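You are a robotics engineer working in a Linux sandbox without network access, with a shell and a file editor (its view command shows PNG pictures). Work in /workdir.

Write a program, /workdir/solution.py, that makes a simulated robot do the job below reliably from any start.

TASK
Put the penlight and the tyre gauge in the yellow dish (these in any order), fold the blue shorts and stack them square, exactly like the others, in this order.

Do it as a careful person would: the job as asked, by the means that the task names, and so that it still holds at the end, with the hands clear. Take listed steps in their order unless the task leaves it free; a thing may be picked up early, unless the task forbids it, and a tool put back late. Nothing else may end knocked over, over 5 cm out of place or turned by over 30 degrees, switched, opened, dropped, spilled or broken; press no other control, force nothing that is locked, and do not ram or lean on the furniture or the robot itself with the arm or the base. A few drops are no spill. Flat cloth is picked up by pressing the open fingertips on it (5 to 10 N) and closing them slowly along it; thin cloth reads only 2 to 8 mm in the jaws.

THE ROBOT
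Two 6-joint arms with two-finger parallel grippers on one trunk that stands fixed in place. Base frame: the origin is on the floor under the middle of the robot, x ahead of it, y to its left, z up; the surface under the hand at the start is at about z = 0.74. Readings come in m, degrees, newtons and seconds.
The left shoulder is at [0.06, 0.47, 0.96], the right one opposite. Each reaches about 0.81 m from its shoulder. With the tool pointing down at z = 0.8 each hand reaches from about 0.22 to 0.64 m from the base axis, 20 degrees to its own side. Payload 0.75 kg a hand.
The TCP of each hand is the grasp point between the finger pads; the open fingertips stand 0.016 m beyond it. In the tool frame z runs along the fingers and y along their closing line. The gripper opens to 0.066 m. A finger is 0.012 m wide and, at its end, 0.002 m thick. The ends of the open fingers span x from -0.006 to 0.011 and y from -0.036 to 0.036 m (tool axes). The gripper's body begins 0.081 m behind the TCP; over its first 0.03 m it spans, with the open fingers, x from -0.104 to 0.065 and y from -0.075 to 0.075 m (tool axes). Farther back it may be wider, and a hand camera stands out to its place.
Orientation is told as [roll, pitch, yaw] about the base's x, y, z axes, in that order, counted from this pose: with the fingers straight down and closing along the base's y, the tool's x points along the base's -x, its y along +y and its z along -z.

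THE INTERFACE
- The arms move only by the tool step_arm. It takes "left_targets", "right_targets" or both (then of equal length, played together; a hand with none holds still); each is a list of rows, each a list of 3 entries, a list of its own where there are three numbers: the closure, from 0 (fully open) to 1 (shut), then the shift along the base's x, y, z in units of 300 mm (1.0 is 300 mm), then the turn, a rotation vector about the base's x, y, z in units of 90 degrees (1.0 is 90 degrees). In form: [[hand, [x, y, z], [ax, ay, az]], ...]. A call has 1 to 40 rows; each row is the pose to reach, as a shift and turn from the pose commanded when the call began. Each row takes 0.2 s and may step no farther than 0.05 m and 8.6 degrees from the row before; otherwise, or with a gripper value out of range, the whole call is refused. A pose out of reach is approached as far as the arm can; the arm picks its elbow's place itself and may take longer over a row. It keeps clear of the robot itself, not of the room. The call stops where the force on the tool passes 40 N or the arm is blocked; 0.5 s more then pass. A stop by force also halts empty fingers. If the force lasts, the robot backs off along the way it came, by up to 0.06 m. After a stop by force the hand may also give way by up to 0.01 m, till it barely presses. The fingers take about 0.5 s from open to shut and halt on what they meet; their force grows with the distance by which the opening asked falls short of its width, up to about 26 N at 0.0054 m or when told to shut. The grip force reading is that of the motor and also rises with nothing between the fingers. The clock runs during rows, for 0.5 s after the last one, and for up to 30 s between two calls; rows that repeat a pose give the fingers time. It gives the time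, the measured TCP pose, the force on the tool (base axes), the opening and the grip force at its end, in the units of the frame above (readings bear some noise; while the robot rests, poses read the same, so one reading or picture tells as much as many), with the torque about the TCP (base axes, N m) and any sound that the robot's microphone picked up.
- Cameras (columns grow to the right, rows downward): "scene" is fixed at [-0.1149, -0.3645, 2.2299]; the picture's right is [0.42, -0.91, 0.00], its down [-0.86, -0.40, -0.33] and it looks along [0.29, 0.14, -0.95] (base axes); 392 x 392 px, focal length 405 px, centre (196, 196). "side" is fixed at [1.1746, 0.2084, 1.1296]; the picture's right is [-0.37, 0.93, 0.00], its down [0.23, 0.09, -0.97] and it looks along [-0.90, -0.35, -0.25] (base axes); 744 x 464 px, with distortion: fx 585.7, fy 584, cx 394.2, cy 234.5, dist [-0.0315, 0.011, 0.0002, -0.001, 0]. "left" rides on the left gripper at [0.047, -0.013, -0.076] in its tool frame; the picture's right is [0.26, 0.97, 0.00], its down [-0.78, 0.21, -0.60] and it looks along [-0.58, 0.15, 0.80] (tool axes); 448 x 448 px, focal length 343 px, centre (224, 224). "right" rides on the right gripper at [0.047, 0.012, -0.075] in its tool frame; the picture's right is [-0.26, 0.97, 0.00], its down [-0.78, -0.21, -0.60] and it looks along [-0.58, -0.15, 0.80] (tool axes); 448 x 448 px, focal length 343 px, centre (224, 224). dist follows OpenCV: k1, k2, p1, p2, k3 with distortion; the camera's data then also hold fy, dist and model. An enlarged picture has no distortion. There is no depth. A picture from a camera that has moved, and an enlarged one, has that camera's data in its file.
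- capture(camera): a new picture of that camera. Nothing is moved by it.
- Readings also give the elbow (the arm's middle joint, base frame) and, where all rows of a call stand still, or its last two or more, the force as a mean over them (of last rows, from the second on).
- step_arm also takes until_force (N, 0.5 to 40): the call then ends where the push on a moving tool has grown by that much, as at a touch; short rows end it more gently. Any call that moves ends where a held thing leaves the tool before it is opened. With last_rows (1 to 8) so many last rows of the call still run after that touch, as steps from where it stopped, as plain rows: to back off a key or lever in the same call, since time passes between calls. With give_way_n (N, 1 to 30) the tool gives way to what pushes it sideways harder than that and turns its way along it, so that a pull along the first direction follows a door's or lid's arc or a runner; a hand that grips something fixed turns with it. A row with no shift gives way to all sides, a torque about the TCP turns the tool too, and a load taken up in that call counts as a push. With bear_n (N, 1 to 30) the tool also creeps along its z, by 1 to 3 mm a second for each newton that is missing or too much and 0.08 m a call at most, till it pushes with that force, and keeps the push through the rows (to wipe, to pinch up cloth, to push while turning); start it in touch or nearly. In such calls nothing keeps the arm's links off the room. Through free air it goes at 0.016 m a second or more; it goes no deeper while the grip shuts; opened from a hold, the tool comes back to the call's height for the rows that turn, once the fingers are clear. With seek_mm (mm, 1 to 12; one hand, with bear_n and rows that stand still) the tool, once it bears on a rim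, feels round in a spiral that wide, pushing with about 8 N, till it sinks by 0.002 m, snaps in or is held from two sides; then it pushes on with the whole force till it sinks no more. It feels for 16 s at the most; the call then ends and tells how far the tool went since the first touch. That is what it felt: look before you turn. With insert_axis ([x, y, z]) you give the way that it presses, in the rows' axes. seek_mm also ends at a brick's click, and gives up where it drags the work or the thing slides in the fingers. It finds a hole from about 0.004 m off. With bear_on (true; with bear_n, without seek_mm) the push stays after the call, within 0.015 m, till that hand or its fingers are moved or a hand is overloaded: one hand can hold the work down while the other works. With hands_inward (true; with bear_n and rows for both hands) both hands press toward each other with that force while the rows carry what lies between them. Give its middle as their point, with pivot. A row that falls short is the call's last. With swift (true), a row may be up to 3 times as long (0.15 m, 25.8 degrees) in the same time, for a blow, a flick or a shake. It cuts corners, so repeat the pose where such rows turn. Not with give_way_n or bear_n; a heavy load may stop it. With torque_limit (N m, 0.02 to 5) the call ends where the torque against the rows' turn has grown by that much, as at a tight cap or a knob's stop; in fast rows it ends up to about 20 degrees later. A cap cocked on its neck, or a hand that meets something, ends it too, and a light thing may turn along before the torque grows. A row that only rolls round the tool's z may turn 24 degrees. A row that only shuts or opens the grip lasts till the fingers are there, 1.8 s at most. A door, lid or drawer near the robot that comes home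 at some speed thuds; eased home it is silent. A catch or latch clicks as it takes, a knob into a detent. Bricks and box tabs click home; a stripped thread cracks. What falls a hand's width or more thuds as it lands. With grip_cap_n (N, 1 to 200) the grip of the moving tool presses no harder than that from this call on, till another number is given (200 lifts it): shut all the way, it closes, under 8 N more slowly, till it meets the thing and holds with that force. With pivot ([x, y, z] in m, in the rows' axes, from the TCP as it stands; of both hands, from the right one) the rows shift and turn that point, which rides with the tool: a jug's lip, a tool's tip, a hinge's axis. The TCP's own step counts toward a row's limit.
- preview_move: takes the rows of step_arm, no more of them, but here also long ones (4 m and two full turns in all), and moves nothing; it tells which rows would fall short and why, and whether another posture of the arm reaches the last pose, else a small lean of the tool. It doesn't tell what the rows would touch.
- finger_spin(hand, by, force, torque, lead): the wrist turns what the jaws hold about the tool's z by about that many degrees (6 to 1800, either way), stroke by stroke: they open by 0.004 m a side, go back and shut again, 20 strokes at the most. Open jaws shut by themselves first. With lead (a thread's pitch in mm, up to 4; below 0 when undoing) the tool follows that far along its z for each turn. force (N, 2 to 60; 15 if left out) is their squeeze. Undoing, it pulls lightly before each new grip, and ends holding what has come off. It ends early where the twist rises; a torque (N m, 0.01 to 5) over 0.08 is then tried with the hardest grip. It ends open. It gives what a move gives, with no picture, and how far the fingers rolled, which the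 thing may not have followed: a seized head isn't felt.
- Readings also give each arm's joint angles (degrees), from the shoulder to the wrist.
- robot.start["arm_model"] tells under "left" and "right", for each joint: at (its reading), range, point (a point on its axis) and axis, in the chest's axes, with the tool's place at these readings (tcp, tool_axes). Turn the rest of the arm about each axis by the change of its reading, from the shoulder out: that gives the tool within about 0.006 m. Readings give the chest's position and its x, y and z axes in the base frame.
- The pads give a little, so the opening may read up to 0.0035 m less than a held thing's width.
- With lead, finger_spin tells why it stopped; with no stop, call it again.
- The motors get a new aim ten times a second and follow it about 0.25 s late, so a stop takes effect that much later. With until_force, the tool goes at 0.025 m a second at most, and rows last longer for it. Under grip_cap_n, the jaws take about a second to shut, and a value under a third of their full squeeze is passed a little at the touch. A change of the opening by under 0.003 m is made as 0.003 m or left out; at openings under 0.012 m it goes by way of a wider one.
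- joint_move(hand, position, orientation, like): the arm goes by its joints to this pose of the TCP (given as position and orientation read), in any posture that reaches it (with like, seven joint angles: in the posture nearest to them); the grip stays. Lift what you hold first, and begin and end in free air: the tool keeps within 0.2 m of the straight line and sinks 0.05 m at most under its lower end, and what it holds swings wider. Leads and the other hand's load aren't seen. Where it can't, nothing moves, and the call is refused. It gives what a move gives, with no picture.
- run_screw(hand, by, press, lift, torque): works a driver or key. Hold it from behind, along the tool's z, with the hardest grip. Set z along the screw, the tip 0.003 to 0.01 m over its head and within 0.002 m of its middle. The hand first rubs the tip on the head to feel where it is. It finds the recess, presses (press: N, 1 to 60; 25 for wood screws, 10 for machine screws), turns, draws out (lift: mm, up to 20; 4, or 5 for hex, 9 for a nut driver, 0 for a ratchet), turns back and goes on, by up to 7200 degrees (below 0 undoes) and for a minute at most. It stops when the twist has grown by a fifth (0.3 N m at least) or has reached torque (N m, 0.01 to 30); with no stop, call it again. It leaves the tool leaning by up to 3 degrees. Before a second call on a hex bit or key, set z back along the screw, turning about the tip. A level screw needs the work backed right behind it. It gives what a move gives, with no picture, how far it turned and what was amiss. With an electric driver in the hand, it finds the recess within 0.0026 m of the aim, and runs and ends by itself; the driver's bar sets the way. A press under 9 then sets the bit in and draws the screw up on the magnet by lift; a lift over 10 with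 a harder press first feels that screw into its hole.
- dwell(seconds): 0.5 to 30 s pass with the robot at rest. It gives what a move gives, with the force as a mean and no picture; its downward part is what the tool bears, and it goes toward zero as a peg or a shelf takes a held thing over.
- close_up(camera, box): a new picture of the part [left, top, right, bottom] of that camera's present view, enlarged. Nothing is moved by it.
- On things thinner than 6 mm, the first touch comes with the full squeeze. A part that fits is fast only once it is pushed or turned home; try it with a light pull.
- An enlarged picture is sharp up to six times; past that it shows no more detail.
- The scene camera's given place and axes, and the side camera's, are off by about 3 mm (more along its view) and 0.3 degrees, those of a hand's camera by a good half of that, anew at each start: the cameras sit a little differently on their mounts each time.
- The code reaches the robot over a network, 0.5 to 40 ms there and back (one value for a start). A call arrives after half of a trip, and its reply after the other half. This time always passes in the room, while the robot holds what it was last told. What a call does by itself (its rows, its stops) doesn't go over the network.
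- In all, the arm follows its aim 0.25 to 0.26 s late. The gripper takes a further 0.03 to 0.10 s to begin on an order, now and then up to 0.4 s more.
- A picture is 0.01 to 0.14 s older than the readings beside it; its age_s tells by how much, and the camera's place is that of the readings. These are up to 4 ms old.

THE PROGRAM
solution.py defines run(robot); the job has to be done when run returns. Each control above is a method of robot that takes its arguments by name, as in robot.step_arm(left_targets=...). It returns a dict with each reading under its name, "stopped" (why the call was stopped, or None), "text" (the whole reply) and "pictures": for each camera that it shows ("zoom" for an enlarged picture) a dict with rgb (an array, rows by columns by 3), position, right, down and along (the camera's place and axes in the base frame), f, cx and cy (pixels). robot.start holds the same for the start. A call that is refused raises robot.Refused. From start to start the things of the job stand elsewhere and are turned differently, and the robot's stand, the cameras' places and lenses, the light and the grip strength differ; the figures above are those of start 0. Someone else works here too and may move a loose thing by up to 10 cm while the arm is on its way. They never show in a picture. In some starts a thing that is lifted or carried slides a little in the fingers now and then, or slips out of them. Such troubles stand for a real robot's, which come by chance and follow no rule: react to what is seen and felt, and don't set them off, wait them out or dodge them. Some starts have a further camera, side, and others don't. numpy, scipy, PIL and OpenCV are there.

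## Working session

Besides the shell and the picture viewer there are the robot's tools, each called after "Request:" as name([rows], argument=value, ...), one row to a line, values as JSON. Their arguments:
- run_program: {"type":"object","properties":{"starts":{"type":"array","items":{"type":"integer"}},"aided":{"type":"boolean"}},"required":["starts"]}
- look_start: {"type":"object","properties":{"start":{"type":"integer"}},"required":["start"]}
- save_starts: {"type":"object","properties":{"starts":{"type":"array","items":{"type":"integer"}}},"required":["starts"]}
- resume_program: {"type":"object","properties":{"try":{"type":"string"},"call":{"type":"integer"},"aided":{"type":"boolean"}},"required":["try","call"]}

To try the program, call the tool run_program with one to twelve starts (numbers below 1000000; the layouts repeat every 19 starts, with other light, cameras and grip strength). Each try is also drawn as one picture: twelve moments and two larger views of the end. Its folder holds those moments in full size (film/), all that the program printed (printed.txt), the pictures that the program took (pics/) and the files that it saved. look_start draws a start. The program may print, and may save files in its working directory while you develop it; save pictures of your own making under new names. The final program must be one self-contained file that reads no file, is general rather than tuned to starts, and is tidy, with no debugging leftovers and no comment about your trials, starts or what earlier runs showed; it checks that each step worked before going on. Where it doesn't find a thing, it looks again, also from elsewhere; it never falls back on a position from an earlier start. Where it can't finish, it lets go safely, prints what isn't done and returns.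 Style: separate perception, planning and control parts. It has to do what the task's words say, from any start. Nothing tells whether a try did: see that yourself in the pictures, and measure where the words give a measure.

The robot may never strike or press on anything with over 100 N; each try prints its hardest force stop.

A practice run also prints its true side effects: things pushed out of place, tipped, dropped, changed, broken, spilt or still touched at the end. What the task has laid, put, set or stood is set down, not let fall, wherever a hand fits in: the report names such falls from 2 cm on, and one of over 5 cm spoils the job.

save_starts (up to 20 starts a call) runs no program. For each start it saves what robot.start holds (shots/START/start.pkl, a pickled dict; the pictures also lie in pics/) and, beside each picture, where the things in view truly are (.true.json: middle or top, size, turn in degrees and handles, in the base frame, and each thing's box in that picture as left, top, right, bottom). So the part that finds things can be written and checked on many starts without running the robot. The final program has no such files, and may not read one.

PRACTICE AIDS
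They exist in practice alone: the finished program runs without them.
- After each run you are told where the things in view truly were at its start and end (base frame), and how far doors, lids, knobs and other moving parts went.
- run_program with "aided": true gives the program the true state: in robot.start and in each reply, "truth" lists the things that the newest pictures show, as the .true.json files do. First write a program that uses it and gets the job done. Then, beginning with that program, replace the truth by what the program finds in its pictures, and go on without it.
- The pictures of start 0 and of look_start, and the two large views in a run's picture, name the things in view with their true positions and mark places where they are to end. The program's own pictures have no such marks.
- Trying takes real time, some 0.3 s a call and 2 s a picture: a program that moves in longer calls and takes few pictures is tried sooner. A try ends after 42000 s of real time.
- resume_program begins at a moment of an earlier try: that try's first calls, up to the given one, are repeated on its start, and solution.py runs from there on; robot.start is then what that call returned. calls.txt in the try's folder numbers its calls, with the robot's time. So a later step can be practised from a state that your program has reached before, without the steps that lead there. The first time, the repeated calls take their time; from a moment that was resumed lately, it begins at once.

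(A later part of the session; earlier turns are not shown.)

```bash
cd /workdir && cat src/b_perception.py; cat dev/dbg.py dev/wrap.py dev/stages.py dev/t_pack3.py
```

```text
# ----------------------------------------------------------------------------
# Perception
# ----------------------------------------------------------------------------

Table = namedtuple("Table", "near left right front")
Look = namedtuple("Look", "colour height length width")

LOOKS = {
    "penlight": Look("red", 0.018, 0.066, 0.024),
    "tyre gauge": Look("green", 0.016, 0.069, 0.024),
    "dish": Look("yellow", 0.025, 0.150, 0.104),
}
TRAY_HEIGHT = 0.045

COLOURS = {
    "blue": lambda red, green, blue: blue - red > 0.16 * (blue + 10),
    "red": lambda red, green, blue: red > 1.65 * np.maximum(green, blue) + 5,
    "green": lambda red, green, blue: green > 1.17 * np.maximum(red, blue) + 3,
    "yellow": lambda red, green, blue: (blue < 0.66 * np.minimum(red, green)) & (green > 0.6 * red) & (red > 80),
}
# Corners of a wedge that encloses a finger, from its inner face in the tool frame.
FINGER = np.array([(x, y, z) for z, xs, ys in ((0.017, (-0.007, 0.012), (-0.001, 0.004)),
                                               (-0.055, (-0.028, 0.028), (-0.001, 0.028))) for x in xs for y in ys])
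HELD_THING = np.array([(x, y, z) for x in (-0.05, 0.05) for y in (-0.015, 0.015) for z in (-0.006, 0.016)])


def project(picture, points):
    """Pixels (column, row) of points in the base frame, and their depths."""
    offset = np.asarray(points, float) - picture["position"]
    depth = offset @ picture["along"]
    scale = picture["f"] / np.maximum(depth, 1e-3)
    return np.stack([picture["cx"] + scale * (offset @ picture["right"]),
                     picture["cy"] + scale * (offset @ picture["down"])], -1), depth


def gripper_silhouette(picture, position, axes, opening, holding):
    """The pixels of a hand camera's picture that its own fingers cover, and the thing that they hold."""
    covered = np.zeros(picture["rgb"].shape[:2], np.uint8)
    for corners in [(FINGER + (0, opening / 2, 0)) * (1, side, 1) for side in (1, -1)] + [HELD_THING] * holding:
        pixels, _ = project(picture, position + corners @ axes.T)
        cv2.fillConvexPoly(covered, cv2.convexHull(pixels.astype(np.int32)), 1)
    return covered


class TopView:
    """A picture laid out on a level plane; columns run along x and rows along y."""

    def __init__(self, picture, centre, half, z=TABLE, cell=0.002, covered=None):
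        self.picture, self.cell, self.z = picture, cell, z
        self.eye = np.asarray(picture["position"])
        self.centre = np.asarray(centre, float)[:2]
        self.origin = self.centre - half
        steps = np.arange(int(2 * half / cell) + 1) * cell
        xs, ys = np.meshgrid(self.origin[0] + steps, self.origin[1] + steps)
        self.points = np.stack([xs, ys], -1)
        pixels, depth = project(picture, np.stack([xs, ys, np.full_like(xs, z)], -1))
        pixels = (pixels - 0.5).astype(np.float32)
        rows, columns = picture["rgb"].shape[:2]
        self.framed = (depth > 0.02) & (pixels >= 0).all(-1) & (pixels <= (columns - 1, rows - 1)).all(-1)
        self.seen = self.framed if covered is None else self.framed & (cv2.remap(covered, pixels, None, cv2.INTER_NEAREST) == 0)
        self.rgb = cv2.remap(picture["rgb"].astype(np.float32), pixels, None, cv2.INTER_LINEAR,
                             borderMode=cv2.BORDER_REPLICATE)
        self.channels = np.moveaxis(cv2.GaussianBlur(self.rgb, (0, 0), 0.8), -1, 0)

    def world(self, pixels):
        return self.origin + np.asarray(pixels, float) * self.cell

    def pixels(self, points):
        return (np.asarray(points, float)[..., :2] - self.origin) / self.cell

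    def sample(self, image, points):
        columns, rows = np.moveaxis(np.clip(np.rint(self.pixels(points)).astype(int), 0, len(image) - 1), -1, 0)
        return image[rows, columns]

    def coloured(self, colour):
        return COLOURS[colour](*self.channels) & self.seen

    def warmth(self):
        red, _, blue = self.channels
        return (red - blue) / (red + blue + 10)

    def within(self, point, radius):
        return np.linalg.norm(self.points - np.asarray(point)[:2], axis=-1) < radius

    def grown(self, mask, margin):
        """The mask, widened by a margin or narrowed by a negative one."""
        if margin < 0:
            return ndimage.distance_transform_edt(mask) * self.cell > -margin
        return ndimage.distance_transform_edt(~mask) * self.cell <= margin if mask.any() else mask

    def area(self, mask):
        return mask.sum() * self.cell ** 2

    def beneath(self, depth):
        """Where the points at this depth under the plane appear."""
        return self.points + (self.eye[:2] - self.points) * depth / (self.eye[2] - self.z + depth)

    def behind(self, z):
        """What the view's points hide, or show, on the plane at another height."""
        return self.points + (self.points - self.eye[:2]) * (self.z - z) / (self.eye[2] - self.z)

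    def top_face(self, mask, height):
        """The silhouette of an upright thing without the sides that the camera sees."""
        return mask & self.sample(mask | ~self.seen, self.beneath(height))

    def box(self, mask):
        """The smallest rectangle round a patch, headed along its length."""
        centre, sides, angle = cv2.minAreaRect(np.argwhere(mask)[:, ::-1].astype(np.float32))
        frame = Frame(self.world(centre), wrapped(angle + (90 if sides[1] > sides[0] else 0), 180))
        return Box(frame, (max(sides) + 1) * self.cell, (min(sides) + 1) * self.cell)


def largest_patch(mask):
    labels, count = ndimage.label(mask)
    return labels == 1 + np.argmax(np.bincount(labels.ravel())[1:]) if count else mask


def fit_outline(view, mask, corners, guesses, hidden=None):
    """The frame in which an outline best matches a patch, and the mean distance between their edges."""
    clear = view.grown(view.seen if hidden is None else view.seen & ~hidden, -3 * view.cell)
    edge = (mask ^ ndimage.binary_erosion(mask)) & clear
    if not edge.any():
        return guesses[0], np.inf
    gaps = ndimage.distance_transform_edt(~edge) * view.cell * np.where(mask, -1, 1) - view.cell / 2
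    outline = along_outline(corners)
    middle = outline.mean(axis=0)

    def misfit(pose, shown):
        points = Frame(pose[:2], pose[2] * 500).world(outline[shown] - middle)
        return ndimage.map_coordinates(gaps, view.pixels(points).T[::-1], order=1, mode="nearest")

    def refined(frame):
        for _ in range(3):
            shown = view.sample(clear, frame.world(outline))
            if shown.sum() < 10:
                return frame, np.inf
            guess = np.array([*frame.world(middle), frame.angle / 500])
            fit = optimize.least_squares(lambda pose: np.append(misfit(pose, shown), 0.3 * (pose - guess)), guess,
                                         loss="soft_l1", f_scale=0.003, x_scale=0.01, max_nfev=25)
            frame = Frame(Frame(fit.x[:2], fit.x[2] * 500).world(-middle), wrapped(fit.x[2] * 500))
        return frame, float(np.abs(fit.fun).mean())

    return min(map(refined, guesses), key=lambda result: result[1])


def table_patch(view):
    """The table's top, with all that stands on it, and the warmth of its colour."""
    warmth, brightness = view.warmth(), view.channels[0]
    ahead = view.seen & view.within((0.55, 0.0), 0.35) & (warmth > 0.04)
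    usual = np.median(warmth[ahead])
    bare = view.seen & (np.abs(warmth - usual) < 0.5 * usual) & (brightness > 0.6 * np.median(brightness[ahead]))
    bare = largest_patch(view.grown(bare, -0.015))
    hull = cv2.convexHull(np.argwhere(view.grown(bare, 0.015))[:, ::-1].astype(np.int32))
    return cv2.fillConvexPoly(np.zeros(bare.shape, np.uint8), hull, 1) > 0, usual


def find_thing(view, name, allowed=True):
    """The rectangle round a thing that is known by its colour, or None unless it shows as a whole."""
    look = LOOKS[name]
    mask = view.coloured(look.colour) & allowed
    mask = mask & largest_patch(view.grown(mask, 0.006))
    mask = view.top_face(ndimage.binary_fill_holes(mask), look.height if name == "dish" else 0.0)
    if mask.sum() < 3:
        return None
    box = view.box(mask)
    whole = 0.8 * look.length < box.length < 1.4 * look.length and look.width - 0.012 < box.width < look.width + 0.025
    return box if whole else None


def refind_dish(view, dish):
    """The dish's frame from the hand that holds a thing over it, or None if it has gone."""
    hidden = view.coloured("red") | ndimage.binary_fill_holes(view.coloured("green"))
    shown = view.seen & ~view.grown(hidden, 0.002)
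    yellow = COLOURS["yellow"](*view.channels) & view.framed
    evidence = np.where(yellow, 1.0, -1.0 * shown).astype(np.float32)
    pull = 0.002 * np.linalg.norm(view.points - dish.frame.origin, axis=-1) / view.cell ** 2
    scores = []
    for turn in np.arange(-15, 16, 3.0):
        local = Frame(view.centre, dish.frame.angle + turn).local(view.points)
        inside = (np.abs(local) < (dish.length / 2, dish.width / 2)).all(axis=-1).astype(np.float32)
        score = cv2.filter2D(evidence, -1, inside, borderType=cv2.BORDER_CONSTANT) - pull
        scores.append((score.max(), Frame(view.points.reshape(-1, 2)[np.argmax(score)], dish.frame.angle + turn)))
    score, frame = max(scores, key=lambda entry: entry[0])
    return frame if view.area(yellow) > 0.0006 and score > 0.5 * yellow.sum() - pull.max() / 2 else None


def find_tray(view, table_warmth, on_table, expected=None):
    """The rectangle of the tray's rim, or None."""
    grey = view.seen & on_table & (view.warmth() < 0.6 * table_warmth)
    core = largest_patch(view.grown(ndimage.binary_fill_holes(view.grown(grey, 0.004)), -0.03))
    if not core.any():
        return None
    rim = view.top_face(view.grown(core, 0.026) | ~on_table, TRAY_HEIGHT) & view.grown(core, 0.03)
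    box = view.box(rim)
    if expected:
        hidden = view.grown(~on_table, 0.01) | view.grown(view.coloured("blue"), 0.004)
        guesses = [expected.frame, Frame(box.frame.origin, expected.frame.angle)]
        box = expected._replace(frame=fit_outline(view, rim, rectangle(expected.length, expected.width), guesses, hidden)[0])
    return box if 0.15 < box.width < box.length < 0.4 else None


class Cameras:
    def __init__(self, robot, arms):
        self.robot, self.arms = robot, arms
        self.scene = self.picture("scene")

    def picture(self, camera):
        return self.robot.capture(camera=camera)["pictures"][camera]

    def overview(self):
        return TopView(self.picture("scene"), (0.6, 0.0), 1.1, TABLE + 0.01, 0.004)

    def top_view(self, centre, half, z=TABLE, cell=0.002):
        """The surroundings of a point, from an enlarged scene picture."""
        middle, depth = project(self.scene, at(centre, z))
        size = np.array(self.scene["rgb"].shape[1::-1])
        reach = min(half * self.scene["f"] / depth, size.min() // 2)
        middle = np.clip(middle, reach, size - reach)
        box = [int(value) for value in (*(middle - reach), *(middle + reach))]
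        return TopView(self.robot.close_up(camera="scene", box=box)["pictures"]["zoom"], centre, half, z, cell)

    def hand_view(self, hand, centre, half, z=TABLE, cell=0.001, holding=False):
        picture, arms = self.picture(hand), self.arms
        covered = gripper_silhouette(picture, arms.position(hand), arms.axes(hand), arms.opening(hand), holding)
        return TopView(picture, centre, half, z, cell, covered)

import time,pickle
np.set_printoptions(precision=3,suppress=True,linewidth=200)
LOG=open('log.txt','w',buffering=1); T0=time.time()
def log(*a): print(*a,file=LOG)
class Spy:
    "robot wrapper that keeps the truth"
    def __init__(s,r): s._r=r; s.start=r.start; s.Refused=r.Refused; s.truth={}; s.keep(r.start); s.n=0; s.last=None
    def keep(s,r):
        for t in sorted(r.get('truth') or [],key=lambda t:t.get('centre',[0,0,0])[2]): s.truth[t['name']]=t
    def __getattr__(s,n):
        def f(**k):
            r=getattr(s._r,n)(**k); s.n+=1
            if n in('capture','close_up'):
                s.keep(r); t=next((t for t in r.get('truth') or [] if t['name']=='blue shorts'),None)
                log(f'#{s.n} {n} {k.get("camera")}',*(('cloth',np.array(t['own_corners']).round(3).tolist(),'neck',t['neck'],'open',t['lies_open'],'top',t['top_z']) if t and k.get('camera') in('scene',) and t['own_corners']!=s.last else ())); s.last=t['own_corners'] if t and k.get('camera')=='scene' else s.last
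            return r
        return f
    def cloth(s):
        t=s.truth['blue shorts']; return (*np.array(t['own_corners']),np.array(t['neck']))
_play=Arms._play
def play(s,rows,options):
    import sys
    ok=_play(s,rows,options); f=sys._getframe(1); names=[]
    while f and len(names)<2:
        if f.f_code.co_name not in('<genexpr>','move','shift','carry','set_closure','play','pl','w','travel','settle'): names.append(f.f_code.co_name)
        f=f.f_back
    o=f"#{s.robot.n} [{s.readings['clock']:.1f} rt{time.time()-T0:.0f}] {'<'.join(names)}"
    for h in rows[0]: o+=f" | {h[0]} {s.position(h)} e{np.round((s.position(h)-rows[-1][h].position)*1000).astype(int)} F{np.round(s.force(h)).astype(int)} o{s.opening(h)} g{s.grip_force(h):.0f} y{yaw_of(s.axes(h)):.0f} t{np.degrees(np.arccos(min(1,-s.axes(h)[2,2]))):.0f}"
    log(o)
    if not ok:
        for h in rows[0]: log('    joints',h,s.readings.get(h+'_joint angles') or s.readings.get(h+'_joint_angles'))
    for l in s.readings['text'].split('\n'):
        if not l.startswith(('clock','left_','right_','chest','left joints','right joints','stops so far')): log('    >>',l.replace('out of reach, approached as far as the arm can','OOR')[:130])
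    return ok
Arms._play=play
def cover(p,P,r=0.04):
    v=TopView(p,P,r,P[2]); return v.coloured('blue')[np.linalg.norm(v.points-P[:2],axis=-1)<r].mean()

def _show(v):
    if isinstance(v,Box): return f'Box({_show(v.frame)} {v.length:.3f}x{v.width:.3f})'
    if isinstance(v,Frame): return f'F({np.asarray(v.origin)} {v.angle:.1f})'
    if isinstance(v,tuple): return '('+', '.join(map(_show,v))+')'
    if isinstance(v,float): return f'{v:.3f}'
    if isinstance(v,np.ndarray) and v.size>12: return 'arr'
    if isinstance(v,np.ndarray): return str(v.round(3).tolist())
    return str(v)
def spy_on(*names):
    for n in names:
        def w(*a,_f=globals()[n],_n=n,**k):
            v=_f(*a,**k); log('   =',_n,*[x for x in a if isinstance(x,str)],_show(v)); return v
        globals()[n]=w
spy_on('find_thing','refind_dish','find_tray')

def run(robot):
    import traceback
    try: main(Spy(robot))
    except Exception as e:
        log(traceback.format_exc()); print('ERR',repr(e)[:100])
# stages.py RUN size stage... : top views of the scene zooms that belong to given stages, one row per start
exec(open('/workdir/dev/lib.py').read())
def pics_of(d):
    "(call number, camera, file) for each picture that the program took"
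    L=open(d+'/log.txt').read().split('\n'); fs=[f for f in sorted(glob.glob(d+'/pics/*.png')) if not os.path.basename(f).startswith('000')]
    out=[]; stage='start'; last=''
    for i,l in enumerate(L):
        if l.startswith('STAGE'): stage=l.split()[1]
        m=re.match(r'#(\d+) (capture|close_up) (\w+)',l)
        if m: out.append(dict(n=int(m[1]),cam='zoom' if m[2]=='close_up' else m[3],stage=stage,file=fs[len(out)],after=last,next=L[i+1],line=l))
        m=re.match(r'#\d+ \[[^\]]*\] (\S+)',l)
        if m: last=m[1]
    return out
def runs(r): return [d for x in r.split(',') for d in sorted(glob.glob(f'/workdir/runs/{x}' if 'start' in x else f'/workdir/runs/{x}*'))]
def zoom_view(p,half=None,z=TABLE+0.005,cell=0.002):
    c=p['position']+(lambda d:d*(z-p['position'][2])/d[2])(p['along']+(p['rgb'].shape[1]/2-p['cx'])/p['f']*p['right']+(p['rgb'].shape[0]/2-p['cy'])/p['f']*p['down'])
    return TopView(p,c[:2],half or 0.33,z,cell)
if __name__=='__main__':
    S=int(sys.argv[2]); ncol=int(sys.argv[3]); ims=[]
    for d in runs(sys.argv[1]):
        P=pics_of(d); row=[]
        for spec in sys.argv[4:]:
            st,cam,k=spec.split(':'); sel=[q for q in P if q['stage']==st and q['cam']==cam]
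            try: q=sel[int(k)]
            except IndexError: row.append(np.zeros((S,S,3),np.uint8)); continue
            p=pic(q['file']); t=f"{d.split('start')[1]} {st} #{q['n']}"
            if cam=='zoom': row.append(show(zoom_view(p),txt=t,size=S))
            else:
                i=cv2.resize(p['rgb'],(S,S),interpolation=cv2.INTER_AREA); i=np.clip(i*(245/max(np.percentile(i,98),120)),0,255).astype(np.uint8); cv2.putText(i,t,(2,12),0,0.42,(255,0,0),1); row.append(i)
        if any(r.any() for r in row): ims+=row
    save(grid(ims,ncol),'a')
exec(open('/workdir/dev/stages.py').read().split("if __name__")[0])
import ast
ims=[]
def boxof(pts,a):
    f=Frame(np.zeros(2),a); l=f.local(pts); lo,hi=l.min(0),l.max(0); return Box(Frame(f.world((lo+hi)/2),a),*(hi-lo))
for d in runs(sys.argv[1]):
    P=pics_of(d); L=open(d+'/log.txt').read().split('\n')
    q=[x for x in P if 'measure_pack' in x['next']]
    if not q: continue
    q=q[0]; i=L.index(q['line']); l=[x for x in L[:i] if 'set_aside<' in x and x.count('|')==2][-1]
    hl,hr=[np.array([float(x) for x in s.split()]) for s in re.findall(r'\| \w \[([^\]]*)\]',l)]
    fr=frame_between({'left':hl,'right':hr}); v=TopView(pic(q['file']),fr.world((0.1,0)),0.26,TABLE+0.015,0.0015)
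    cloth=largest_patch(v.coloured('blue')); pts=v.points[v.grown(v.grown(cloth,-0.004),0.004)]
    m=re.search(r'F\(\[(.*?)\] (\S+)\) (\S+)x([\d.]+)',q['next']); old=Box(Frame(np.array([float(x) for x in m[1].split()]),float(m[2])),float(m[3]),float(m[4]))
    corner=Frame(hl[:2],fr.angle).world((-0.008,0.022)); allp=np.vstack([pts,corner])
    bs=[boxof(allp,fr.angle+t) for t in np.arange(-10,10.1,0.5)]; new=min(bs,key=lambda b:b.length+b.width)
    print(d[-3:],f'line {fr.angle:.1f} old {old.frame.angle:.1f} {old.length:.3f}x{old.width:.3f} hold {old.frame.local(hl)+(old.length/2,-old.width/2)} new {new.frame.angle:.1f} {new.length:.3f}x{new.width:.3f} hold {new.frame.local(hl)+(new.length/2,-new.width/2)}')
    ims.append(show(v,pts=[hl[:2],hr[:2],corner],lines=[b.frame.world(rectangle(b.length,b.width)) for b in (old,new)],txt=d[-3:],size=350))
    s=[x for x in P if x['stage']=='stacked' and x['cam']=='zoom']
    pl=[x for k,x in enumerate(L) if '= pile' in x and k>i and 'STAGE fetched' in L[k+1]]
    if s and pl:
        m=re.search(r'F\(\[(.*?)\] (\S+)\)',pl[0]); pf=Frame(np.array([float(x) for x in m[1].split()]),float(m[2]))
        v=TopView(pic(s[0]['file']),pf.world(PILE_MIDDLE),0.26,PILE_TOP+0.006,0.0015)
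        k=next(k for k,x in enumerate(L) if 'release<lay_on_pile' in x); h=[np.array([float(x) for x in s.split()])[:2] for s in re.findall(r'\| \w \[([^\]]*)\]',L[k-1])]
        ims.append(show(v,pts=h,lines=[pf.world(STACK.frame.world(rectangle(STACK.length,STACK.width)))],txt=d[-3:],size=350))
    else: ims.append(ims[-1]*0)
save(grid(ims,4),'a')
```

```bash
cd /workdir && python3 dev/t_pack3.py 033 && sed -n 1,32p src/a_plans.py && cat dev/lib.py dev/ed.py dev/ft23.py | head -150
```

```text
152 line 4.3 old 0.0 0.254x0.314 hold [ 0.016 -0.037] new -2.2 0.255x0.311 hold [ 0.012 -0.038]
154 line 3.6 old 12.0 0.302x0.305 hold [ 0.096 -0.026] new 12.6 0.302x0.304 hold [ 0.099 -0.026]
155 line 3.5 old 6.0 0.294x0.293 hold [ 0.043 -0.01 ] new 3.5 0.291x0.303 hold [ 0.039 -0.022]
156 line 4.8 old 7.0 0.257x0.275 hold [ 0.045 -0.04 ] new 5.3 0.257x0.275 hold [ 0.042 -0.043]
160 line 4.4 old 11.5 0.276x0.257 hold [ 0.06  -0.024] new 11.4 0.275x0.258 hold [ 0.059 -0.025]
162 line 4.7 old 0.0 0.249x0.342 hold [ 0.02  -0.068] new 0.2 0.249x0.343 hold [ 0.021 -0.069]
167 line 3.5 old 7.0 0.265x0.312 hold [ 0.038 -0.034] new 7.0 0.265x0.312 hold [ 0.038 -0.034]
168 line 4.3 old 11.0 0.281x0.294 hold [ 0.038 -0.034] new 11.3 0.281x0.294 hold [ 0.039 -0.034]
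170 line 4.7 old 3.0 0.264x0.313 hold [ 0.019 -0.049] new 4.7 0.266x0.311 hold [ 0.024 -0.045]


# ----------------------------------------------------------------------------
# Planning: places for the rigid things
# ----------------------------------------------------------------------------

def touches(box, point, margin):
    return bool((np.abs(box.frame.local(point)) < np.array([box.length, box.width]) / 2 + margin).all())


def lies_in(thing, dish):
    ends = thing.frame.world([(-thing.length / 2, 0), (thing.length / 2, 0)])
    return all(touches(dish, end, -0.005) for end in ends)


def picking_hand(thing):
    return "right" if distance(thing.frame.origin, SHOULDER["right"]) < 0.595 else "left"


def relay_place(table, tray, neighbour):
    """A free place near the table's edge that both hands reach."""
    places = [np.array([max(table.near + x, 0.275), y]) for x in (0.06, 0.09, 0.12) for y in np.arange(-0.1, 0.06, 0.02)]

    def cost(place):
        crowding = 0.3 * (touches(tray, place, 0.06) + touches(neighbour, place, 0.06))
        return max(distance(place, SHOULDER["left"]), distance(place, SHOULDER["right"]) + 0.02) + crowding

    return Frame(min(places, key=cost), 90.0)


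def raking(point):
    """The path that rakes a thing out from under the robot's platform."""
import sys,glob,os,json,re; sys.path.insert(0,'/workdir/dev')
from util import load,truth,grid,save,pic
for _f in ['a_geometry','a_plans']+sorted(os.path.basename(x)[:-3] for x in glob.glob('/workdir/src/b_*.py')): exec(open(f'/workdir/src/{_f}.py').read())
np.set_printoptions(precision=3,suppress=True,linewidth=200)
def show(v,mask=None,pts=(),lines=(),txt='',size=None):
    "top view drawn with +x up, +y left"
    im=np.clip(v.rgb*(240/max(np.percentile(v.rgb,98),100)),0,255).astype(np.uint8)*v.seen[...,None].astype(np.uint8)
    if mask is not None: im[mask^ndimage.binary_erosion(mask)]=(255,255,0)
    im=np.ascontiguousarray(im.transpose(1,0,2)[::-1,::-1]); n=len(im); k=(size or n)/n
    if size: im=cv2.resize(im,(size,size),interpolation=cv2.INTER_AREA if k<1 else cv2.INTER_LINEAR)
    px=lambda p:tuple(int(round(k*(n-0.5-c))) for c in v.pixels(p)[::-1])
    C=[(255,0,0),(0,255,0),(255,0,255),(0,255,255),(255,128,0),(255,255,255)]
    for j,p in enumerate(pts):
        if p is not None:
            for q in np.atleast_2d(p): cv2.circle(im,px(q),3,C[j%6],1)
    for j,l in enumerate(lines): cv2.polylines(im,[np.array([px(p) for p in l])],True,C[j%6],1)
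    cv2.putText(im,txt,(2,12),0,0.42,(255,0,0),1); return im
def sub(path,a,b,cnt=1):
    path='/workdir/src/'+path; s=open(path).read(); assert a in s,(path,a[:60]); open(path,'w').write(s.replace(a,b) if cnt==0 else s.replace(a,b,cnt))
def between(path,a,b,new):
    path='/workdir/src/'+path; s=open(path).read(); i=s.index(a); j=s.index(b,i+1) if b else len(s); open(path,'w').write(s[:i]+new+s[j:])
exec(open('/workdir/dev/fake.py').read())
import pickle; PILES=pickle.load(open('/workdir/dev/piles.pkl','rb'))
TR={2:(.665,.421,-2),4:(.6,.48,8),8:(.64,.48,0),13:(.645,.47,-6)}
for i in (map(int,sys.argv[1:]) if sys.argv[1:] else range(19)):
    f=Fake(i); r=Spy(f); log('=====',i); T=truth(i); w=Workplace(r); dish=Box(Frame(np.array(T['yellow dish inside']['top'][:2]),90.),.15,.104)
    t=T.get('grey laundry tray'); t=(*t['centre'][:2],t['yaw']) if t else TR[i]; tray=Box(Frame(np.array(t[:2]),t[2]),.3,.23); g=tray_aside(w.table,tray)
    w.tray=home=tray; w.pile=Frame(*PILES[i]); a=w.arms; Td=Tidier(w); w.look_for=lambda n:dish
    def las(*x,**k): a.park(); return None,None
    w.look_at_shorts=las
    seq=iter([tray,tray._replace(frame=g)]); w.look_at_tray=lambda:next(seq); tray=tray._replace(frame=g)
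    def lp(goal=None): a.park(); w.pile=goal or w.pile
    w.look_at_pile=lp; tip_near=lambda v,p:Tip(p,None,1); line=FOLDING_LINE; pa=pile_aside(w.table,w.pile,dish); E=[]; times={}
    def go(name,fn):
        log('STAGE',name); t0=f.t
        try: return fn()
        except Exception as ex:
            import traceback; E.append(name+':'+repr(ex)+str([l.name for l in traceback.extract_tb(ex.__traceback__)][2:5]))
        finally: times[name]=round(f.t-t0)
    go('room',lambda:(Td.slide_tray(g),Td.slide_pile(pa,0.03))); F=Folder(w); SP=Spreader(w)
    class V:
        def coloured(s,c): return None
    w.cameras.hand_view=lambda *x,**k:V()
    def corner():
        p=at(tray.frame.world((-0.04,0.085)),0.747); w.hands.hover({'left':Pinch(p,t[2]+90,0.045,10)},height=0.05); assert SP.pinch_or_leave('left',p)
    go('corner',corner)
    SP.second_corner=lambda:Tip(a.position('left')[:2]+(0.115,-0.075),direction(160),1)
    spans={0.38:iter([0.25,0.335,0.335,0.335,0.335]),0.72:iter([0.47,0.63,0.675,0.5,0.675])}
    def stretch(l,p=0):
        v=next(spans[l]) if l in spans else {0.45:0.41,0.26:0.205}.get(l)
        if v:
            ap=unit(a.position('left')-a.position('right')); d=(v-w.hands.span())/2; a.shift({h:d*SIDE[h]*ap for h in HANDS})
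        return v
    w.hands.stretch=stretch
    def sec(): assert SP.take_second_corner()
    go('spread',sec)
    gaps=iter([None,.06,.06,.06,.04,.01,.01,.01,.01,.01,.01,.01,.01,.01,.01])
    def ih(v,c,g):
        x=next(gaps)
        return x and np.array([(F.near+.045,line-.028-x/2),(F.near+.045,line-.028+x/2)])
    inner_hem_corners=ih
    waist=go('flat',F.lay_flat)
    edge_point=lambda v,c,fr,*x:fr.world((0.005,0))
    go('halve',lambda:F.halve(waist))
    x0=max(F.near+0.035,0.275)-0.03
    measure_strip=lambda v,c:(Frame(np.array([x0,0.235]),-90.),0.); strip_edge=lambda v,c,s,al,side:0. if side<0 else 0.245+0.1*(al-0.16)
    def cp(aside,hold):
        a.park(); fr=Frame(aside.world((0.105,-0.02)),aside.angle); return Box(fr,.28,.305),hold[:2]+(-0.012,0)
    F.check_pack=cp; S=stacking_place(w.table,dish)
    go('across',F.fold_across); x=go('aside',lambda:F.set_aside(S)); go('fetch',lambda:Td.slide_pile(S,0.02))
    if x: H=go('stack',lambda:F.lay_on_pile(*x))
    a.park(); go('back',lambda:F.take_back(H)); x=go('aside',lambda:F.set_aside(S)); H=go('stack',lambda:F.lay_on_pile(*x)); a.park()
    def nf(): a.park(); raise Setback('x')
    w.find_shorts=nf
    go('off',SP.take_off_pile); go('room2',lambda:(w.look_at_pile(),Td.slide_pile(pa,0.03)))
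    w.beside_pile=lambda v:True; w.on_table=lambda v:True
    ys=iter([None,0.2,0.0,-0.05,0.1,None,None,0.05,-0.1,0.0,0,0,0])
    def ft(v,c,way):
        y=next(ys); return None if y is None else Tip(np.array([max(0.36,F.near+0.1),-way[1]*y]),-np.array(way),1.)
    farthest_tip=ft
    go('chain',SP.take_farthest_corners)
    cloth_tips=lambda *x:[Tip(np.array([F.front+0.06,0.015+0.17*s]),unit((0.7,-0.7*s)),.7) for s in (1,-1)]
    def las2(*x,**k):
        a.park(); v=V(); v.seen=None; return v,None
    w.look_at_shorts=las2
    def tw(): assert SP.take_trailing_waistband()
    go('trailing',tw); waist=go('flat2',F.lay_flat); go('halve2',lambda:F.halve(waist)); go('across2',F.fold_across)
    go('chain2',SP.take_farthest_corners)
    go('down',SP.put_down); a.park()
    seq=iter([tray,home]); go('tray',lambda:Td.slide_tray(home.frame)); a.park()
    print(i,round(f.t),np.array(w.table).round(2),E,times if i==0 else '',flush=True)
```

View /workdir/view/a.png

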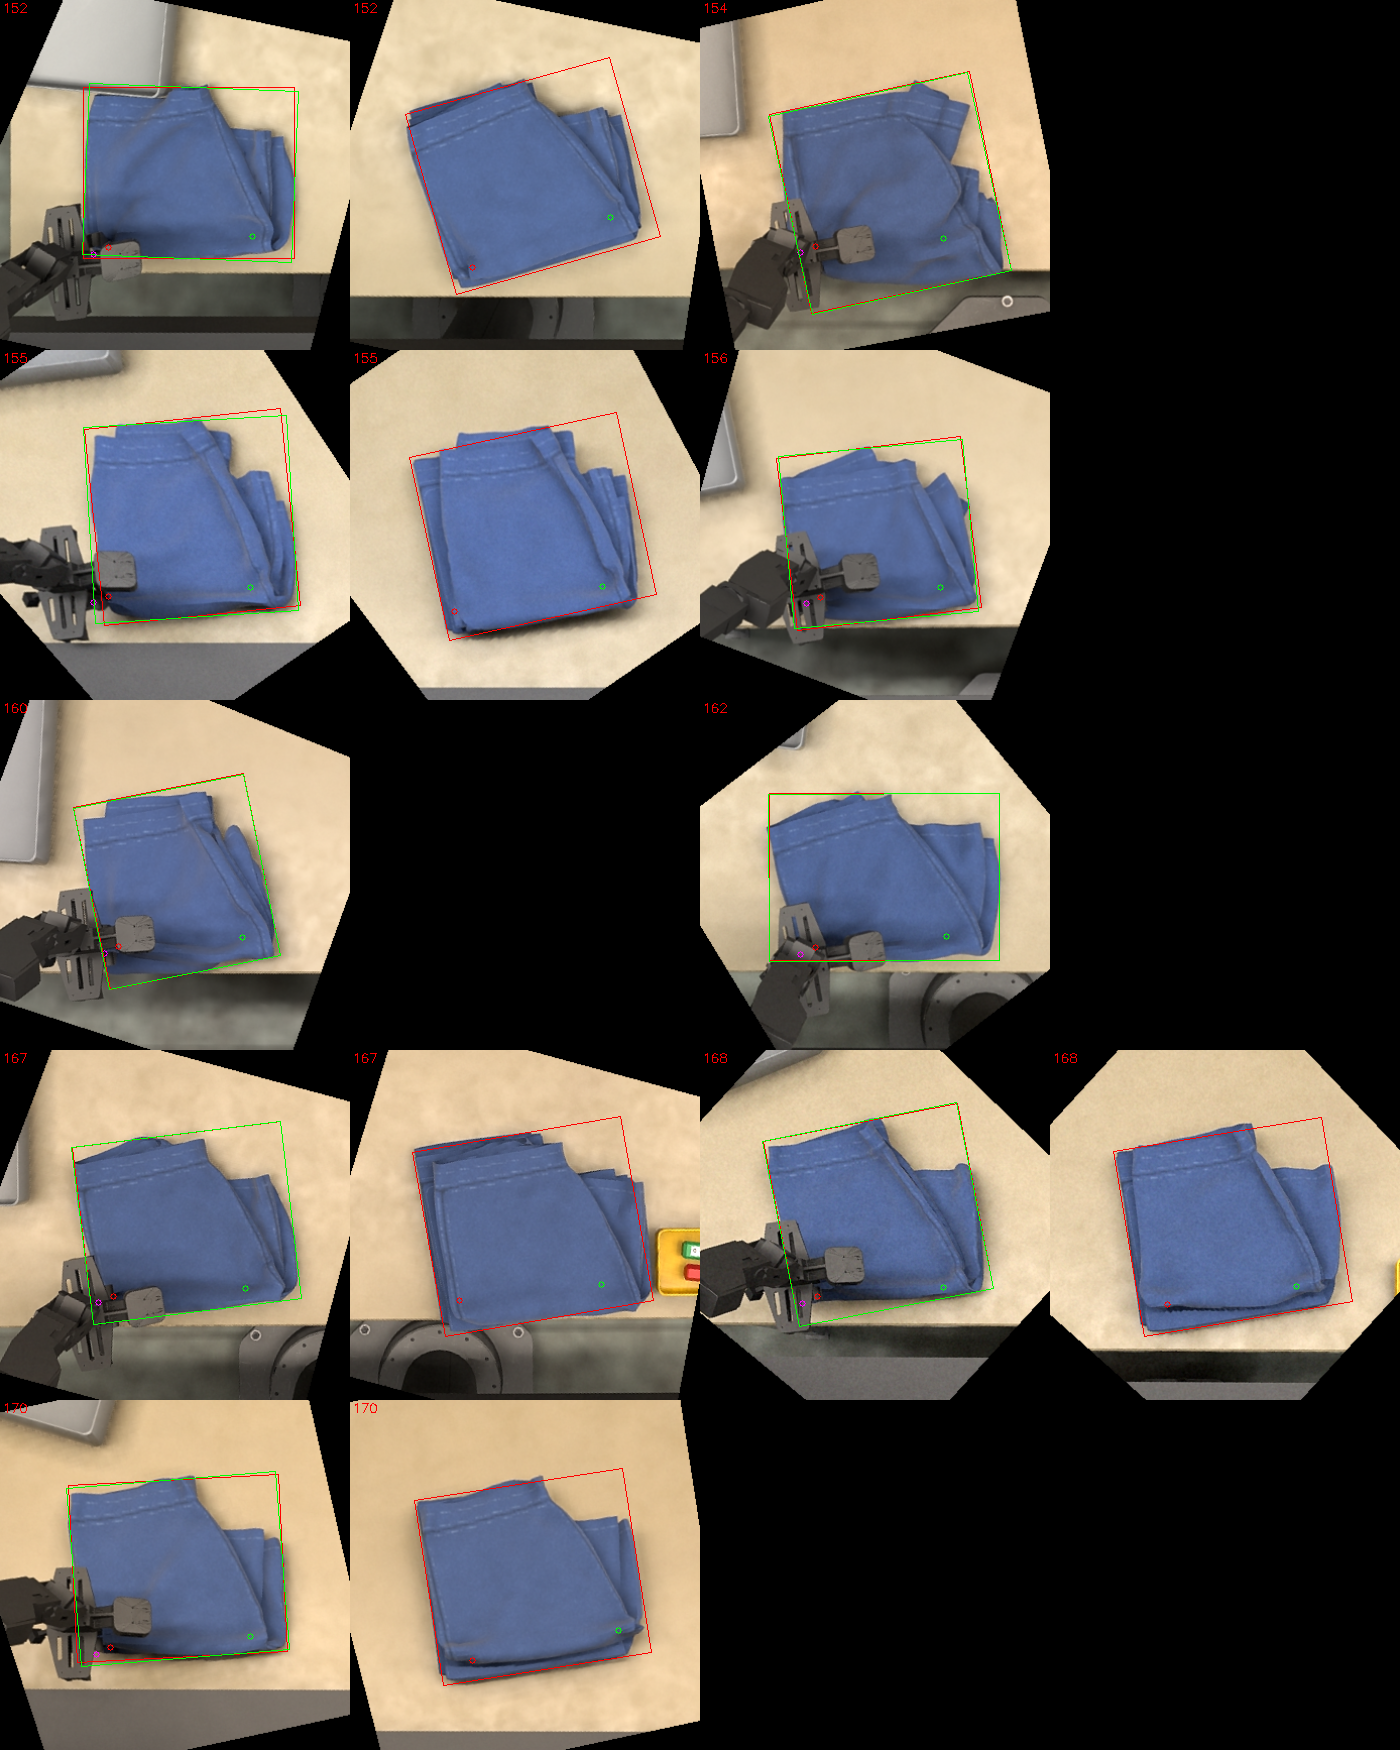

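```bash
cd /workdir && cat dev/t_shear.py | head -40; python3 dev/t_shear.py 032,033; python3 dev/stages.py 033 330 6 flat:zoom:0 halved:zoom:0 packed:zoom:0
```

```text
exec(open('/workdir/dev/stages.py').read().split("if __name__")[0])
def hand(l,h):
    m=re.search(r'\| %s \[([^\]]*)\] e\[([^\]]*)\] F\[([^\]]*)\] o([\d.]+) g(\d+) y(-?\d+) t(\d+)'%h,l)
    return m and dict(p=np.array(m[1].split(),float),e=np.array(m[2].split(),float),F=np.array(m[3].split(),float),o=float(m[4]),y=int(m[6]),t=int(m[7]))
def cloth(l):
    m=re.search(r'cloth (\[\[.*\]\]) neck (\[[^\]]*\])',l); return m and np.array(eval(m[1])+[eval(m[2])])
for d in runs(sys.argv[1]):
    L=open(d+'/log.txt').read().split('\n')
    for i0 in [i for i,l in enumerate(L) if l.startswith('STAGE halved')]:
        seg=[]
        for l in L[i0+1:]:
            seg.append(l)
            if 'measure_pack' in l or l.startswith('SETBACK'): break
        if 'measure_pack' not in seg[-1]: continue
        cl=[c for c in map(cloth,seg) if c is not None]; s,p=cl[0],cl[-1]
        sh=[i for i,l in enumerate(seg) if ' shut<' in l]; pre=[l for l in seg[:sh[0]] if hand(l,'l') and hand(l,'r')][-1]; post=seg[sh[0]]; n=sum('put_back<' in l for l in seg)//2
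        last=[l for l in seg if hand(l,'l') and hand(l,'r')][-1]
        o=[l for l in seg if 'fold_across' in l.split('|')[0] and hand(l,'l') and hand(l,'r')][0]
        tip=lambda H,sg=1:H['p'][:2]+0.016*np.sin(np.radians(H['t']))*direction(H['y'])*sg
        l0,r0=hand(post,'l'),hand(post,'r'); l1,r1=hand(last,'l'),hand(last,'r')
        f0=frame_between({'left':l0['p'],'right':r0['p']}); f1=frame_between({'left':l1['p'],'right':r1['p']})
        a=f0.local(s); b=f1.local(p); a[:,0]=np.abs(a[:,0])
        print(d.split('/')[-1][:3],d.split('start')[1],'n',n,'t',l0['t'],r0['t'],'o',hand(o,'l')['o'],hand(o,'r')['o'],'slide',((l0['p']-hand(pre,'l')['p'])[1]*1000).round(),((r0['p']-hand(pre,'r')['p'])[1]*1000).round(),
          'dA,dB,dC,dD,dN',np.rint((b-a)*1000).astype(int).tolist(),seg[-1].split(') ')[-2][-12:],seg[-1][-6:-1])
032 134 n 0 t 13 14 o 0.0061 0.0054 slide -2.0 -1.0 dA,dB,dC,dD,dN [[-33, 2], [-44, 9], [-20, 15], [-22, -4], [-20, 9]]  0.212] 17.9 0.007
032 138 n 0 t 6 6 o 0.0046 0.0046 slide -5.0 0.0 dA,dB,dC,dD,dN [[-33, 22], [-57, 26], [-26, -4], [-17, -13], [6, -14]] 6 0.194] 0.9 0.006
032 140 n 0 t 42 27 o 0.0058 0.0065 slide -3.0 5.0 dA,dB,dC,dD,dN [[-42, 1], [-97, -8], [-25, 31], [-15, 18], [-29, 15]]  0.199] 11.0 0.007
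032 142 n 0 t 10 6 o 0.0045 0.007 slide -1.0 5.0 dA,dB,dC,dD,dN [[-44, 1], [-79, 6], [-29, -15], [-22, -35], [4, -31]] 2 0.182] 1.2 0.008
032 144 n 0 t 14 14 o 0.0043 0.0062 slide -1.0 3.0 dA,dB,dC,dD,dN [[-14, 20], [-40, 26], [-23, -4], [-11, -24], [14, -21]] 4 0.196] 9.7 0.008
032 145 n 0 t 25 14 o 0.0072 0.006 slide -5.0 2.0 dA,dB,dC,dD,dN [[-53, -10], [-88, -14], [-17, -6], [-7, -21], [-1, -12]] 6 0.187] 3.1 0.006
033 152 n 0 t 18 14 o 0.0059 0.0064 slide -3.0 1.0 dA,dB,dC,dD,dN [[-44, -10], [-80, 7], [-33, -7], [-35, -28], [-19, -29]] 2 0.19 ] 0.0 0.007
033 154 n 1 t 28 14 o 0.0053 0.0097 slide 2.0 6.0 dA,dB,dC,dD,dN [[-39, 18], [-122, 26], [0, 17], [-15, 25], [56, 81]]  0.213] 12.0 0.013
033 155 n 0 t 14 14 o 0.0041 0.0059 slide -1.0 2.0 dA,dB,dC,dD,dN [[-34, 1], [-63, 6], [-32, -9], [-18, -34], [40, -47]] 5 0.182] 6.0 0.007
033 156 n 0 t 38 22 o 0.0044 0.007 slide -2.0 2.0 dA,dB,dC,dD,dN [[-29, 44], [-91, -24], [-41, 17], [-32, 12], [-43, 16]] 3 0.219] 7.0 0.016
033 160 n 0 t 49 26 o 0.0073 0.0065 slide -4.0 6.0 dA,dB,dC,dD,dN [[-49, 44], [-93, 25], [-36, 49], [-31, -12], [-3, -11]]  0.237] 11.5 0.012
033 162 n 0 t 38 22 o 0.0036 0.0071 slide -3.0 3.0 dA,dB,dC,dD,dN [[-28, 2], [-77, 6], [-29, 28], [-27, 31], [-47, 23]] 7 0.202] 0.0 0.016
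033 167 n 0 t 38 23 o 0.0069 0.0059 slide -1.0 5.0 dA,dB,dC,dD,dN [[-28, 28], [-75, 20], [-12, 32], [-18, 24], [-31, 23]] 4 0.195] 7.0 0.011
033 168 n 0 t 26 10 o 0.0062 0.007 slide -4.0 2.0 dA,dB,dC,dD,dN [[-21, 6], [-83, -2], [-37, 26], [-21, 5], [-19, 3]]  0.214] 11.0 0.008
033 170 n 0 t 15 14 o 0.0064 0.0066 slide -1.0 3.0 dA,dB,dC,dD,dN [[-43, -7], [-65, 3], [-26, 9], [-20, 0], [-14, 4]] 5 0.204] 3.0 0.010
```

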